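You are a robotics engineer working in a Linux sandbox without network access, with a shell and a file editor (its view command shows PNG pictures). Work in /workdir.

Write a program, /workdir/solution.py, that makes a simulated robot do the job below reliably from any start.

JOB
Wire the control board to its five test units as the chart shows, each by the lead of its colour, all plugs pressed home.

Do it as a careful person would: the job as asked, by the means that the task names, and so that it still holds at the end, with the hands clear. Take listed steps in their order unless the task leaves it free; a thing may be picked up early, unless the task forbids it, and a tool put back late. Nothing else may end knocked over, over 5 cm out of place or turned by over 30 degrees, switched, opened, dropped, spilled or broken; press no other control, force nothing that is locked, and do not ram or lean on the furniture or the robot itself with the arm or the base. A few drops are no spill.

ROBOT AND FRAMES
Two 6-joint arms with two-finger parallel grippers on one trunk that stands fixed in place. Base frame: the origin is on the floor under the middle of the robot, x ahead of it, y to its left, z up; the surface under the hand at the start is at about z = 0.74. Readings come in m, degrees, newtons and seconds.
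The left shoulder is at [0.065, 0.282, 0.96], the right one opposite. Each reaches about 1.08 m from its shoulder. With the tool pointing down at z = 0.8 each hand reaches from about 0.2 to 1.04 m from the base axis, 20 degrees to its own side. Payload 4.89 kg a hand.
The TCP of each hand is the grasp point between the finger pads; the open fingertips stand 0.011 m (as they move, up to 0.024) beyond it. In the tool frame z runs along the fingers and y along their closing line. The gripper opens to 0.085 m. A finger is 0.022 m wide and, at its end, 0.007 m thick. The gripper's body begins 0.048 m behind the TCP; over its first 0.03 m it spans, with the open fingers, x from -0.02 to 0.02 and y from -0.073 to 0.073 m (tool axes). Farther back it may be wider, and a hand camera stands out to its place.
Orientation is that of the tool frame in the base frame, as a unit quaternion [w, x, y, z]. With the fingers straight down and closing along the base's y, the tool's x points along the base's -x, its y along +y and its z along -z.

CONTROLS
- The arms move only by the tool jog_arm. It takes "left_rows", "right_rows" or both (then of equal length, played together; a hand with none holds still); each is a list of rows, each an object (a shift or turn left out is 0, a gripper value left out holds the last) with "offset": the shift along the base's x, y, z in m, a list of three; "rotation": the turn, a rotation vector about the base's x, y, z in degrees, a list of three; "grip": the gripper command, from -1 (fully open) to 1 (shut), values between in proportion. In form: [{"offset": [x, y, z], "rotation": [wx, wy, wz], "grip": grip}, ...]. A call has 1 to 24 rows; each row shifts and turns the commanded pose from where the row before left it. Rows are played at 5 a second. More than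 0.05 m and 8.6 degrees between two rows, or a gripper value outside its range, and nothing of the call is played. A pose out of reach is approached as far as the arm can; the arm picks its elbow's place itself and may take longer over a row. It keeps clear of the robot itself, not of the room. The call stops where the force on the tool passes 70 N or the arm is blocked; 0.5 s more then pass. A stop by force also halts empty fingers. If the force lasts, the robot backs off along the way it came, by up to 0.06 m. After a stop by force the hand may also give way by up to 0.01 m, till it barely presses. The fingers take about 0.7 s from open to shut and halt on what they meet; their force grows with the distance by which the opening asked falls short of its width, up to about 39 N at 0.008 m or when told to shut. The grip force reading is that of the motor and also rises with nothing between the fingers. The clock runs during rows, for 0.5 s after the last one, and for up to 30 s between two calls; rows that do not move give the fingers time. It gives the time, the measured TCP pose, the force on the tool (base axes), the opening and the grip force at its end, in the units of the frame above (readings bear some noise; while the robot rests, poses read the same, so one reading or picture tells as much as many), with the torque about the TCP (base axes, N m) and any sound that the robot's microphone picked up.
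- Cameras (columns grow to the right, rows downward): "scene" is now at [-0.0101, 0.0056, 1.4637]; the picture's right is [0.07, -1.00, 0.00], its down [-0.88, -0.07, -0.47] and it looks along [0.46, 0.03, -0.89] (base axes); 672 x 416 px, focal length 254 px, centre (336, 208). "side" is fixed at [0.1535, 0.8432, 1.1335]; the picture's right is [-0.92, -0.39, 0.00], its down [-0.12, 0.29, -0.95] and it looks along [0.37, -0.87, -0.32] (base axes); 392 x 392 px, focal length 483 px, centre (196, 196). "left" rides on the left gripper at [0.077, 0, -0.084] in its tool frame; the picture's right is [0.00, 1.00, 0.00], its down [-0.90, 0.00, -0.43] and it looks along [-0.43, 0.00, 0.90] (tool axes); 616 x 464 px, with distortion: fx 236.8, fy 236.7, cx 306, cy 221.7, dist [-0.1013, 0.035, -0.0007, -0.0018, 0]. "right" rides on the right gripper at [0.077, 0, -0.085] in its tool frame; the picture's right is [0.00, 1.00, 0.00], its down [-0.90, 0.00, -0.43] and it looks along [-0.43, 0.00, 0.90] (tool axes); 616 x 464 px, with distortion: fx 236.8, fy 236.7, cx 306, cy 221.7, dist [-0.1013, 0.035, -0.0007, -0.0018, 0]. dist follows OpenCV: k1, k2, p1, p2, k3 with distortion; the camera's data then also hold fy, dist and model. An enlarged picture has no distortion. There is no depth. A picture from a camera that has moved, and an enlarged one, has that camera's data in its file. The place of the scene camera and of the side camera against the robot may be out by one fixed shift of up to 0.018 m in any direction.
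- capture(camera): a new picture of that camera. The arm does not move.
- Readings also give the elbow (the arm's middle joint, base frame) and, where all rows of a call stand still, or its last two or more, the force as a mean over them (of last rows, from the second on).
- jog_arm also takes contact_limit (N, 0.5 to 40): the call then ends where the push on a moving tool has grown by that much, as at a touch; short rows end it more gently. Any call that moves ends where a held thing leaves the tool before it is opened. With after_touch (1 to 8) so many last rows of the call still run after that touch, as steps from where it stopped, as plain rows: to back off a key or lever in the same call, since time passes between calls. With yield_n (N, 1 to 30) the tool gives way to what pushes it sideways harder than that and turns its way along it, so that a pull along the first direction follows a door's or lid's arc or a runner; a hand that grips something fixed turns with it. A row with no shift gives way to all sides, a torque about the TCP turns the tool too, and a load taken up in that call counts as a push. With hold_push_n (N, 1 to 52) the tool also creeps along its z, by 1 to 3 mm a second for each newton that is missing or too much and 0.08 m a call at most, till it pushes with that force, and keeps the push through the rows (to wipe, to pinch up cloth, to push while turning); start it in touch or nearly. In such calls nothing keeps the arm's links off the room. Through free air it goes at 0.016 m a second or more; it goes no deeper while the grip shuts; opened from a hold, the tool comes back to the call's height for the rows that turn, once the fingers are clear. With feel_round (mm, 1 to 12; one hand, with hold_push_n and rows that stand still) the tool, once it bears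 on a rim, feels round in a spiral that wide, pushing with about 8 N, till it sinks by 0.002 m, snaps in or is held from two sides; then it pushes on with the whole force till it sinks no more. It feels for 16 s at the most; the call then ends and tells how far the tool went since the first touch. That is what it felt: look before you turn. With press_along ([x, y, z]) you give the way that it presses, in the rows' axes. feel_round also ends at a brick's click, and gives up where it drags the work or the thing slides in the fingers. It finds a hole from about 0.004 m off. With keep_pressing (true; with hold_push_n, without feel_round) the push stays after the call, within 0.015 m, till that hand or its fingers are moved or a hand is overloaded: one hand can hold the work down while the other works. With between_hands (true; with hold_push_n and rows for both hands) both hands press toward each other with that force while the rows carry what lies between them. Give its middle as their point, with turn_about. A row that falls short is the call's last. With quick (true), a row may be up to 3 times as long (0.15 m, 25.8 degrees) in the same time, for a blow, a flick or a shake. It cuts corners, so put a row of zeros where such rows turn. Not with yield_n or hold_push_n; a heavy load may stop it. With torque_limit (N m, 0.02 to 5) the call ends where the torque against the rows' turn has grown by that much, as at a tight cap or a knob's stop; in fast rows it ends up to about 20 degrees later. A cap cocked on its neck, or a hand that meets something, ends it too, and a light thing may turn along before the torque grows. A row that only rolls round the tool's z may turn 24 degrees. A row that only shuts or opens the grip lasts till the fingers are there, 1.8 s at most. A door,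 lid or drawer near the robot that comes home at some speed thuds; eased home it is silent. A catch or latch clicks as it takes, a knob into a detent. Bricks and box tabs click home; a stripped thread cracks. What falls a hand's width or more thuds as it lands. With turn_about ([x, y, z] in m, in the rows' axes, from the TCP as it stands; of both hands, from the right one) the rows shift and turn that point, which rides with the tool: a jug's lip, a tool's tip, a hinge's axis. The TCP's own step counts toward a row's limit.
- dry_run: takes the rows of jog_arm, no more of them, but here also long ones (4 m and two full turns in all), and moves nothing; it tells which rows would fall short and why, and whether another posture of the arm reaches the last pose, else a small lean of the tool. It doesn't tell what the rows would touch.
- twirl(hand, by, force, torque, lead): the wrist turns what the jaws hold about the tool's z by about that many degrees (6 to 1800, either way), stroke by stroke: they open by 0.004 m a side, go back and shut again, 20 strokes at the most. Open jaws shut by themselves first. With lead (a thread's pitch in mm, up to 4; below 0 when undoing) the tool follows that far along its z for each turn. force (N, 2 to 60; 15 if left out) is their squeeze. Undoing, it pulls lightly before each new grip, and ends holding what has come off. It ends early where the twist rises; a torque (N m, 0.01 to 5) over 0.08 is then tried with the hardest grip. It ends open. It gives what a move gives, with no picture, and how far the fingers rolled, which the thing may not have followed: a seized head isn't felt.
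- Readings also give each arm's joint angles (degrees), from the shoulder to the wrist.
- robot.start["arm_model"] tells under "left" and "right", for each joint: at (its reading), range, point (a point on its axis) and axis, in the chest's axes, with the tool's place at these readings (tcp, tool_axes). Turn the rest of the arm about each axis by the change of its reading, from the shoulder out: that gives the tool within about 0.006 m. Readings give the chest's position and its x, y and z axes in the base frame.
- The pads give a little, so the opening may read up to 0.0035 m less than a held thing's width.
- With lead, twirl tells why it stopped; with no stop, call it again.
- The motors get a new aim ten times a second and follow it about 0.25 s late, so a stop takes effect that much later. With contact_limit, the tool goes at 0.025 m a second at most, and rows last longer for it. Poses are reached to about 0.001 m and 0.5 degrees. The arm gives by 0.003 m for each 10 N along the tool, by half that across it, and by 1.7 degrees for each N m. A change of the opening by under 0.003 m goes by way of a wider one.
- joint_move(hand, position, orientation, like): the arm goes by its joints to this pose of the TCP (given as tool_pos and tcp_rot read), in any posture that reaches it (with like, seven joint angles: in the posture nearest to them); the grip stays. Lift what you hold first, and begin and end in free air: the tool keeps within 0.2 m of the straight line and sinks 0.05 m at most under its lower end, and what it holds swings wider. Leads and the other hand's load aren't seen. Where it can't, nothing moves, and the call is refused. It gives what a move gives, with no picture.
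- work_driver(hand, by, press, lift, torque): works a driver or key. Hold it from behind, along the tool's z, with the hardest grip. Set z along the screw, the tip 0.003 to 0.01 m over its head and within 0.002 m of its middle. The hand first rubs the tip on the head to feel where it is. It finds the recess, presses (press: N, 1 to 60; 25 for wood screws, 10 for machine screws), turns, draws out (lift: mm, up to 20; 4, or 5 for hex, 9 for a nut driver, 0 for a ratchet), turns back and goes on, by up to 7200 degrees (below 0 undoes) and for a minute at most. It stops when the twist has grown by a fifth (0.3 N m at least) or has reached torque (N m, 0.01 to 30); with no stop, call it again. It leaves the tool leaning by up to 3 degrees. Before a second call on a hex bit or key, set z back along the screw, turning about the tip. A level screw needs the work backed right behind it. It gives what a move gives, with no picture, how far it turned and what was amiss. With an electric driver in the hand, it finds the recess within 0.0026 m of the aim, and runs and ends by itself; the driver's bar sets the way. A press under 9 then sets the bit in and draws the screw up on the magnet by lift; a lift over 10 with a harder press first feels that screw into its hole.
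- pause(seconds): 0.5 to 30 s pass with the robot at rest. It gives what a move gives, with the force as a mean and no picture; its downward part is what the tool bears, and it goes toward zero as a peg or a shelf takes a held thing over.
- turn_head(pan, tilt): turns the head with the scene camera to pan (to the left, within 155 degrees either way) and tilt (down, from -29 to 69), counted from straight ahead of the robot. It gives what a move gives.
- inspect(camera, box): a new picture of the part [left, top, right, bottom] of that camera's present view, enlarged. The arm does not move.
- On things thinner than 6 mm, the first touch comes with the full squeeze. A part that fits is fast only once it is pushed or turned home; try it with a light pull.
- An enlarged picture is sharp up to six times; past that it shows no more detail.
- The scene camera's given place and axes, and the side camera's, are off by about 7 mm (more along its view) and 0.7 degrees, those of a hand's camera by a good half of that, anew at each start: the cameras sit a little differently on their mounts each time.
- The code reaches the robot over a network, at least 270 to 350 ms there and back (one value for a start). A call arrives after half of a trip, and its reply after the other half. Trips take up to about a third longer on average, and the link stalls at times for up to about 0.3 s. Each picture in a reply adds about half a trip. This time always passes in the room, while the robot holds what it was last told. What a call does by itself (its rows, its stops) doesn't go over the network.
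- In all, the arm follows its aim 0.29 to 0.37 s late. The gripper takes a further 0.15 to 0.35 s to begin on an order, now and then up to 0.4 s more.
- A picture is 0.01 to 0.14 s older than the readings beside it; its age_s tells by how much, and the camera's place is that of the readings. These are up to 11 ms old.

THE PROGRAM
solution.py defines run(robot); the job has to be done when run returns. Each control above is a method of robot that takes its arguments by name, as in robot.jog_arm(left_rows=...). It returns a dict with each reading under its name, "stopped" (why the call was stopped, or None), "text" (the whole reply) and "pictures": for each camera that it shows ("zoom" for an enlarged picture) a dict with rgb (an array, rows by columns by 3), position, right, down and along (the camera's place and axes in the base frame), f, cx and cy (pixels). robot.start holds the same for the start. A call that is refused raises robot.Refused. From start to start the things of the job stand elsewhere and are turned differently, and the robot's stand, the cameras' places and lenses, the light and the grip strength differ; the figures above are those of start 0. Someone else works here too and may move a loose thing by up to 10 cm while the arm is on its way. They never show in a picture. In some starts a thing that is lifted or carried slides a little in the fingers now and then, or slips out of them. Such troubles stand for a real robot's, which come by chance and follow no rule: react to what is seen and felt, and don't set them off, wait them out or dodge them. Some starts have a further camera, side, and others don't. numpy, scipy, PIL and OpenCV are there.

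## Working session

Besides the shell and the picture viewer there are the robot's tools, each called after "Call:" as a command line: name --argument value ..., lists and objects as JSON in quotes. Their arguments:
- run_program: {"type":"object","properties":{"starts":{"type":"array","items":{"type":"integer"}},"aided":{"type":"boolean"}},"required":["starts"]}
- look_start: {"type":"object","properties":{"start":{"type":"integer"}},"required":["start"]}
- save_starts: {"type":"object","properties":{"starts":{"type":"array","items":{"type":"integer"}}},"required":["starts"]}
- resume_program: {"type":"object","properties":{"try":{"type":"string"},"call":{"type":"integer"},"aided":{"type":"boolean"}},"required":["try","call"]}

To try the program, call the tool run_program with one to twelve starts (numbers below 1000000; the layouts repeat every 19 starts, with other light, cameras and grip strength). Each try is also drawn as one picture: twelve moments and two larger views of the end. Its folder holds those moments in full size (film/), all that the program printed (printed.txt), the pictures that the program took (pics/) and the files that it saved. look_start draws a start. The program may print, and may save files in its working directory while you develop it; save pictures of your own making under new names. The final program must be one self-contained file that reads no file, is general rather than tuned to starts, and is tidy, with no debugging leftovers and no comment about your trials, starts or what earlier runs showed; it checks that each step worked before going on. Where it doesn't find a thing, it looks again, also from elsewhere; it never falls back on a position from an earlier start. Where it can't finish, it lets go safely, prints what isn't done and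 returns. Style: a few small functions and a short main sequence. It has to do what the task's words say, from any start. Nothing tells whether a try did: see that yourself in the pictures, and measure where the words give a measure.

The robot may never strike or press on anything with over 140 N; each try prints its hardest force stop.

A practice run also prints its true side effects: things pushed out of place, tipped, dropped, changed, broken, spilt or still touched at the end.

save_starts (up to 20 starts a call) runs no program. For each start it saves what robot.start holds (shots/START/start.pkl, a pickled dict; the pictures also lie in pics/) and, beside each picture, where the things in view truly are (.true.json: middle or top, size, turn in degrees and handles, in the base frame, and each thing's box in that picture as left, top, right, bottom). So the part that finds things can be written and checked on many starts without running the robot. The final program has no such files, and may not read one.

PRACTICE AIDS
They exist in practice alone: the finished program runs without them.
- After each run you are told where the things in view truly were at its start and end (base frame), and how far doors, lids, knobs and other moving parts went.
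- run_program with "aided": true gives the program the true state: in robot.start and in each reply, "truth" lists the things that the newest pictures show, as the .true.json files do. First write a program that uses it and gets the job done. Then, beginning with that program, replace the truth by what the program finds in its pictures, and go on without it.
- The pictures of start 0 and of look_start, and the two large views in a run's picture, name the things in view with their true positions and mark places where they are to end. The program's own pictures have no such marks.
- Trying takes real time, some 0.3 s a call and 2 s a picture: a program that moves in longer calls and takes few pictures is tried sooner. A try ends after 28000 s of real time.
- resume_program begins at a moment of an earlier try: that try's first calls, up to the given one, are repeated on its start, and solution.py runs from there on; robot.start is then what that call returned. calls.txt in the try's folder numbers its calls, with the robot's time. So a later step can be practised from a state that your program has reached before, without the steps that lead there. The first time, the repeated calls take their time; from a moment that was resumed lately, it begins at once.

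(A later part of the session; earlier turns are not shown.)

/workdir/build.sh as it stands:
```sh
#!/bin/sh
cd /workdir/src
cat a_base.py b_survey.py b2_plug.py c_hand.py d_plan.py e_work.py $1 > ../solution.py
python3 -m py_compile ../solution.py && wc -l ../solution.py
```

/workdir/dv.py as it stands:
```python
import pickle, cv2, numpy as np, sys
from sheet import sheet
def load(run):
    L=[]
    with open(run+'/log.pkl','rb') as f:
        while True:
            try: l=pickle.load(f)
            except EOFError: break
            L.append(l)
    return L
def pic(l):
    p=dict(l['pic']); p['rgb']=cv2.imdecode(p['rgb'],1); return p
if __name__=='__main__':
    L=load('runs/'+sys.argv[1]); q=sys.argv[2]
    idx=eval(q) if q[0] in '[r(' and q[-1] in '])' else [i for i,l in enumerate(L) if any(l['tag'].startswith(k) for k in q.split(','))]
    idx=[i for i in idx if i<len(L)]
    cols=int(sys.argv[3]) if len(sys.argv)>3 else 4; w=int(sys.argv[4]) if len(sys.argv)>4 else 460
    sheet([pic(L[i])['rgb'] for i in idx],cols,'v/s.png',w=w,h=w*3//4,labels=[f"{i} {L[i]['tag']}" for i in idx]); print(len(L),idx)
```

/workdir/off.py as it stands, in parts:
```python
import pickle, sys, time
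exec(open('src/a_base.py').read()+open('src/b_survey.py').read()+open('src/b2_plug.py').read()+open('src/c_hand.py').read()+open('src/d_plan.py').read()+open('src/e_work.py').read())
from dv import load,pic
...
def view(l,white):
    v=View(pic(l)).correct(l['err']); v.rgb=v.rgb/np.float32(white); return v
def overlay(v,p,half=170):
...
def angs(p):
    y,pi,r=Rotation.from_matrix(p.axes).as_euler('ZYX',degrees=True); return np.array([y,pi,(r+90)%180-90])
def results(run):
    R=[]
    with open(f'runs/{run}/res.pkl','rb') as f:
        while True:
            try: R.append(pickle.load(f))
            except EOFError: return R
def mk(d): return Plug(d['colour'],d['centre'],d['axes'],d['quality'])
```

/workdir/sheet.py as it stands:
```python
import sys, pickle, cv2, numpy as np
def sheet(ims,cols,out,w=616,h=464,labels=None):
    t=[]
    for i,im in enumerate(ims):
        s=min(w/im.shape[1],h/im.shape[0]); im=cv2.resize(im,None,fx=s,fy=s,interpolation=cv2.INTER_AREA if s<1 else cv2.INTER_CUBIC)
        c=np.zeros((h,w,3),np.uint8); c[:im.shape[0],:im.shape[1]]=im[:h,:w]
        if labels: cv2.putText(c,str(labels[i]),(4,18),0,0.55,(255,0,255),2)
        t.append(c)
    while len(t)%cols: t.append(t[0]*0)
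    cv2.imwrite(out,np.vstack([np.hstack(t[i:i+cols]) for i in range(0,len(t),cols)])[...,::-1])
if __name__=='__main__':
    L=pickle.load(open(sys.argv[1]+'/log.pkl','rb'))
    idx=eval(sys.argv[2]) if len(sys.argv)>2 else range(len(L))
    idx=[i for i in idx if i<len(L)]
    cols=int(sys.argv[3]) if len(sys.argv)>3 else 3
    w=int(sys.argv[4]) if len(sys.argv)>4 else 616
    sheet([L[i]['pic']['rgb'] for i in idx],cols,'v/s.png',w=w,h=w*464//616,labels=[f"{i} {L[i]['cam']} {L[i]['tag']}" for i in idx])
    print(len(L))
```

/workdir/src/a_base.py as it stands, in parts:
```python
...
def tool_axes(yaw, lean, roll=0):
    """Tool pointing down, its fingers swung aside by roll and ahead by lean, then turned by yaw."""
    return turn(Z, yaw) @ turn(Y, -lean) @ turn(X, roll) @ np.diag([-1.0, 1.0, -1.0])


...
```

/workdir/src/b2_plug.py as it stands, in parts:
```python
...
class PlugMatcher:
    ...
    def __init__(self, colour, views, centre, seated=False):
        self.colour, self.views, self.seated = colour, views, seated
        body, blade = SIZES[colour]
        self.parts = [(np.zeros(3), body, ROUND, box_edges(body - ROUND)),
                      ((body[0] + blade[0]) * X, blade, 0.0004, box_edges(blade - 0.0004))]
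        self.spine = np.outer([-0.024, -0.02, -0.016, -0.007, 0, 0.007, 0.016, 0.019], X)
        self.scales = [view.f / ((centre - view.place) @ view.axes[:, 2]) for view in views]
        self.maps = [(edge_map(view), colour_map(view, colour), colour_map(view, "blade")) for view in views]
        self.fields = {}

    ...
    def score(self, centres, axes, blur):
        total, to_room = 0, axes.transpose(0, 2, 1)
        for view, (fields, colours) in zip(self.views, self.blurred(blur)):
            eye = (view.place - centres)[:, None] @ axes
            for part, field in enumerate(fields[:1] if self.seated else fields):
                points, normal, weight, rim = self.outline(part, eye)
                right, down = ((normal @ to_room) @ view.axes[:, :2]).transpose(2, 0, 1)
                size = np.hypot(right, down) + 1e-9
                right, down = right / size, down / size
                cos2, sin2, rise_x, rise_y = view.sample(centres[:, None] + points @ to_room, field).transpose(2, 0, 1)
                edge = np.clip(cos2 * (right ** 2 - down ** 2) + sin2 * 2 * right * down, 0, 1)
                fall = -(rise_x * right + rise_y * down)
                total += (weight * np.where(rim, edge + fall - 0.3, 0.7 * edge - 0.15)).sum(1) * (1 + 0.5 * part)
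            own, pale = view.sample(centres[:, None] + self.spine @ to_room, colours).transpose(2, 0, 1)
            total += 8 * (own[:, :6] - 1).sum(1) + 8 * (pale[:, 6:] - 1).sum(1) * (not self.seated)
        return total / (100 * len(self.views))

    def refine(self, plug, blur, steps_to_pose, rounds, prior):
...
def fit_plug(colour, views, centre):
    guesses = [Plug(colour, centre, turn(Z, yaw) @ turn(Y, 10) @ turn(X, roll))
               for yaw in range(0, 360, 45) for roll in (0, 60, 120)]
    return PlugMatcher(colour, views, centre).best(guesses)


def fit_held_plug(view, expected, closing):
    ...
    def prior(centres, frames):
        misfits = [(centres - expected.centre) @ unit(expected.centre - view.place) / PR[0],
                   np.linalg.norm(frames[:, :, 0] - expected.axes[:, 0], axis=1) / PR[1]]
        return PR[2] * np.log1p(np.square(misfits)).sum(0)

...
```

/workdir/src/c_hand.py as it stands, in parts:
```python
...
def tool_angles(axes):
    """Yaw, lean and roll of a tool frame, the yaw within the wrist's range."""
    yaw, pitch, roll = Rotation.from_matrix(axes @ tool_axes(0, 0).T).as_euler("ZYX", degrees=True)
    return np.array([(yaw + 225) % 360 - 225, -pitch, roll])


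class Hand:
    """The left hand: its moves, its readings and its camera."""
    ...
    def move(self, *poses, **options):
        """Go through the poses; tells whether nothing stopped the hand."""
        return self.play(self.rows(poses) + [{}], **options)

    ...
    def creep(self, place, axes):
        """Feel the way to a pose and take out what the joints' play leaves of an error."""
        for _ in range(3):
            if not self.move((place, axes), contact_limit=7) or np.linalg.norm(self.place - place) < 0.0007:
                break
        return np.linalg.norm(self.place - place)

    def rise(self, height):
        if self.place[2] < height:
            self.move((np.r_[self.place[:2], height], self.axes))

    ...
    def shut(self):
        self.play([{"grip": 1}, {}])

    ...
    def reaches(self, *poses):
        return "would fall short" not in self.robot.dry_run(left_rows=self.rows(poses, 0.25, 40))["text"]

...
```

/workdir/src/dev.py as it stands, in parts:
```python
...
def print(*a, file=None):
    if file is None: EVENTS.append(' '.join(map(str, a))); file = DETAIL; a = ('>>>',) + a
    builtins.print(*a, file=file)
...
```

```bash
cd /workdir; python3 - <<'E'
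import pickle
w,_=pickle.load(open('runs/010_start0/wiring.pkl','rb')); print(w['blue'],w['white'])
E
cat > src/probe.py <<'E'
def run(robot):
    np.set_printoptions(precision=4, suppress=True, linewidth=200)
    hand = Hand(robot)
    shift = np.array([0.45, -0.5, 1.35]) - robot.start["right_tool_pos"]
    n = int(np.linalg.norm(shift) / 0.04) + 1
    r = robot.jog_arm(right_rows=[{"offset": (shift / n).tolist()}] * n); print(r['right_tool_pos'], r['stopped'])
    hand.move((np.array([0.4, 0.1, 1.0]), tool_axes(0, -15)))
    for z in (0.9, 1.06, 1.12):
        print(z, [''.join('.' if hand.reaches((np.array([x, y, z]), tool_axes(0, -15))) else 'x' for y in (-0.3, -0.2, -0.1, 0, 0.15, 0.3)) for x in (0.24, 0.28, 0.32)])
    hand.shut()
    # front pose, camera over the units' tops, fingers over nothing tall: tool along the row
    for lean in (37, 45, 53):
        ax = tool_axes(-90, lean)
        p = np.array([0.445, -0.365, 0.85])
        hand.move((p + 0.05 * Z, ax), (p, ax))
        hand.move((p - 0.088 * Z, ax), contact_limit=4)
        print(lean, hand.place, tool_angles(hand.axes), hand.reading['left_force'], hand.reading['left_torque'], hand.reading['stopped'])
        hand.rise(0.88)
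    for lean in (37, 45):
        ax = tool_axes(-90, lean)
        p = np.array([0.36, -0.365, 0.772])
        hand.move((p + 0.11 * Z, ax), (p + 0.02 * Z, ax)); hand.creep(p, ax)
        hand.move((p + 0.08 * X, ax), contact_limit=4)
        print('side', lean, hand.place, hand.reading['left_force'], hand.reading['left_torque'], hand.reading['stopped'])
        hand.move((hand.place - 0.02 * X, ax)); hand.rise(0.88)
E
python3 dv.py 010_start0 '[12,13]' 2 600
```

```text
(array([ 0.44995268, -0.01167694,  0.77635278]), array([ 0.44999507, -0.23946791,  0.77637514])) (array([ 0.45002705, -0.04366309,  0.77625364]), array([ 0.44996769, -0.17977198,  0.77642282]))
1359 [12, 13]
```

View /workdir/v/s.png

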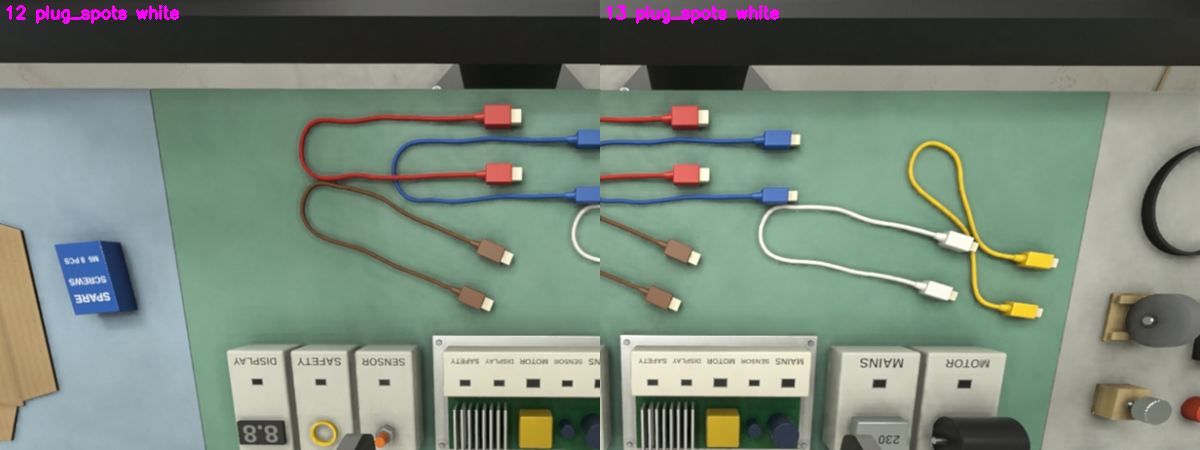

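```bash
cd /workdir; sed -i 's/-0.365/-0.315/g' src/probe.py; ./build.sh probe.py
```

```text
992 ../solution.py
```

Call:
run_program --starts '[0]' --aided true

```text
start 0: the program ran to its end; ended at 82 s after 79 calls; force stops 0; side effects: none; picture: runs/011_start0/film.png
truly, at the start (base frame, m): brown lead middle [0.309, -0.127, 0.743]; brown plug middle [0.328, -0.02, 0.746], turned -23.0 degrees; brown plug middle [0.372, -0.039, 0.746], turned -23.0 degrees; red lead middle [0.236, -0.12, 0.744]; red plug middle [0.211, -0.014, 0.746], turned 1.0 degrees; red plug middle [0.259, -0.013, 0.747], turned 0.0 degrees; yellow lead middle [0.297, 0.247, 0.743]; yellow plug middle [0.335, 0.322, 0.746], turned -7.0 degrees; yellow plug middle [0.383, 0.316, 0.746], turned -8.0 degrees; white lead middle [0.317, 0.134, 0.743]; white plug middle [0.318, 0.244, 0.746], turned -16.0 degrees; white plug middle [0.364, 0.231, 0.746], turned -16.0 degrees; blue lead middle [0.254, -0.037, 0.743]; blue plug middle [0.229, 0.069, 0.746], turned 0.0 degrees; blue plug middle [0.277, 0.069, 0.746], turned 0.0 degrees; wiring chart middle [0.68, -0.045, 0.873], turned -95.0 degrees
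truly, at the end (base frame, m): brown lead middle [0.309, -0.127, 0.743]; brown plug middle [0.328, -0.02, 0.746], turned -23.0 degrees; brown plug middle [0.372, -0.039, 0.746], turned -23.0 degrees; red lead middle [0.236, -0.12, 0.744]; red plug middle [0.211, -0.014, 0.746], turned 1.0 degrees; red plug middle [0.259, -0.013, 0.747], turned 0.0 degrees; yellow lead middle [0.297, 0.247, 0.743]; yellow plug middle [0.335, 0.322, 0.746], turned -7.0 degrees; yellow plug middle [0.383, 0.316, 0.746], turned -8.0 degrees; white lead middle [0.317, 0.134, 0.743]; white plug middle [0.318, 0.244, 0.746], turned -16.0 degrees; white plug middle [0.364, 0.231, 0.746], turned -16.0 degrees; blue lead middle [0.254, -0.037, 0.743]; blue plug middle [0.229, 0.069, 0.746], turned 0.0 degrees; blue plug middle [0.277, 0.069, 0.746], turned 0.0 degrees; spares carton middle [0.355, -0.4, 0.75], turned -85.0 degrees
[0.4476, -0.4985, 1.351] None
0.9 ['x.....', '......', '......']
1.06 ['......', '......', '......']
1.12 ['......', '......', '......']
37 [ 0.4449 -0.3141  0.7656] [-89.9683  37.1005   0.1603] [-0.3, 0.1, 1.0] [0.0, -0.01, 0.01] stopped in row 4 (left hand): the force on the tool changed by as much as was asked; the commanded pose now lies on the row's line, as far along as the tool got
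45 [ 0.4455 -0.3152  0.7783] [-89.7266  44.8219  -0.0251] [0.1, 0.4, 1.3] [0.03, 0.03, -0.01] stopped in row 3 (left hand): the force on the tool changed by as much as was asked; the commanded pose now lies on the row's line, as far along as the tool got
53 [ 0.4459 -0.3145  0.7943] [-90.1199  52.7314   0.0594] [0.7, 0.0, -0.5] [0.06, 0.02, 0.02] stopped in row 3 (left hand): the force on the tool changed by as much as was asked; the commanded pose now lies on the row's line, as far along as the tool got
side 37 [ 0.439  -0.316   0.7723] [0.5, 0.2, 0.2] [0.02, 0.02, -0.02] None
side 45 [ 0.4075 -0.3156  0.7714] [0.3, 1.5, 0.1] [-0.03, -0.04, 0.01] stopped in row 2 (left hand): the force on the tool changed by as much as was asked; the commanded pose now lies on the row's line, as far along as the tool got
```

```bash
cd /workdir; python3 - <<'E'
import re
p='src/b2_plug.py'; s=open(p).read()
s=s.replace("self.spine = np.outer([-0.024, -0.02, -0.016, -0.007, 0, 0.007, 0.016, 0.019], X)",
 "self.spine = np.outer([-0.028, -0.023, -0.016, -0.007, 0, 0.007, 0.016, 0.019, 0.025, 0.03], X)")
s=s.replace("total += 8 * (own[:, :6] - 1).sum(1) + 8 * (pale[:, 6:] - 1).sum(1) * (not self.seated)",
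 "total += 8 * (own[:, :6] - 1).sum(1)\n            if not self.seated:\n                total += 8 * (pale[:, 6:8] - 1 - own[:, 8:]).sum(1)")
s=s.replace("/ PR[0],","/ 0.002,").replace("/ PR[1]]","/ 0.07]").replace("PR[2] *","0.04 *")
open(p,'w').write(s)
E
cat > t19.py <<'E'
from off import *
import multiprocessing as mp
def job(s):
    run=f'010_start{s}'; L=load('runs/'+run); wiring,W=pickle.load(open(f'runs/{run}/wiring.pkl','rb')); out=[]
    for name,n,a in results(run):
        if name!='fit_plug' or a[0]!='white': continue
        T=[t for t in L[n-1]['truth'] or [] if t['name']=='white plug' and np.linalg.norm(t['centre']-a[1])<0.015 and t['centre'][2]<0.77]
        if not T or len(out)>=7: continue
        old=mk(a[-1]); vs=[view(L[n-2],W),view(L[n-1],W)]
        new=fit_plug('white',vs,a[1]); t=T[0]
        out.append((s,n,old.quality,new.quality,np.linalg.norm(old.centre-t['centre'])*1e3,np.linalg.norm(new.centre-t['centre'])*1e3,angs(old),angs(new),overlay(vs[0],new)))
    return out
R=sum(mp.Pool(2).map(job,range(8)),[])
for i,r in enumerate(R):
    if abs(r[4]-r[5])>1 or r[5]>2 or r[3]<0.65: print(i,r[0],r[1],f'q {r[2]:.2f} {r[3]:.2f} e {r[4]:.1f} {r[5]:.1f}',r[6].round(),r[7].round())
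print(len(R))
sheet([r[-1] for r in R],8,'v/s.png',w=220,h=220,labels=[f'{i} {r[3]:.2f}' for i,r in enumerate(R)])
E
time python3 t19.py
```

```text
0 0 32 q 0.81 0.81 e 2.3 2.2 [74.  0.  6.] [74.  0.  6.]
3 0 94 q 0.92 0.92 e 2.2 2.2 [104.   3.   6.] [104.   3.   6.]
4 0 136 q 0.90 0.90 e 2.5 2.6 [31.  4. -5.] [31.  4. -5.]
5 0 161 q 0.67 0.67 e 2.1 2.1 [122.  13.  56.] [122.  13.  56.]
6 0 181 q 0.54 0.44 e 3.5 3.4 [-163.    1.   81.] [-164.    1.   81.]
9 1 67 q 0.83 0.82 e 2.3 0.6 [121.   3. -84.] [121.   1.  89.]
11 1 253 q 0.67 0.65 e 0.9 1.0 [107.  31.  47.] [107.  31.  47.]
13 1 309 q 0.65 0.63 e 0.8 0.8 [108.  31.  47.] [107.  33.  47.]
15 2 58 q 0.67 0.64 e 0.4 0.4 [109.   1.  61.] [108.   1.  61.]
23 3 61 q 0.55 0.50 e 1.5 1.3 [-151.    2.   82.] [-151.   -3.   82.]
24 3 65 q 0.82 0.81 e 2.8 1.2 [-151.   -0.   78.] [-150.   -2.   89.]
27 5 34 q 0.78 0.78 e 3.2 3.3 [108.   6.   9.] [108.   7.   9.]
30 5 130 q 0.35 0.37 e 1.4 1.6 [-141.  -15.  -42.] [ 39.  11. -46.]
32 5 140 q 0.84 0.84 e 2.0 2.0 [ 37.  15. -47.] [ 38.  15. -47.]
36 6 94 q 0.67 0.52 e 2.6 2.7 [84. -0.  4.] [84.  1.  3.]
37 6 107 q 0.38 0.40 e 1.5 2.8 [-85. -19. -67.] [-91. -24.  19.]
40 7 78 q 0.74 0.75 e 6.7 6.7 [ 98.   6. -87.] [ 98.   5. -87.]
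41 7 315 q 0.75 0.75 e 3.3 3.2 [109.  21. -82.] [109.  21. -82.]
42 7 325 q 0.72 0.63 e 1.3 1.3 [-164.    3.   17.] [-164.    3.   17.]
44
real	0m45.010s
user	1m17.614s
sys	0m4.927s
```

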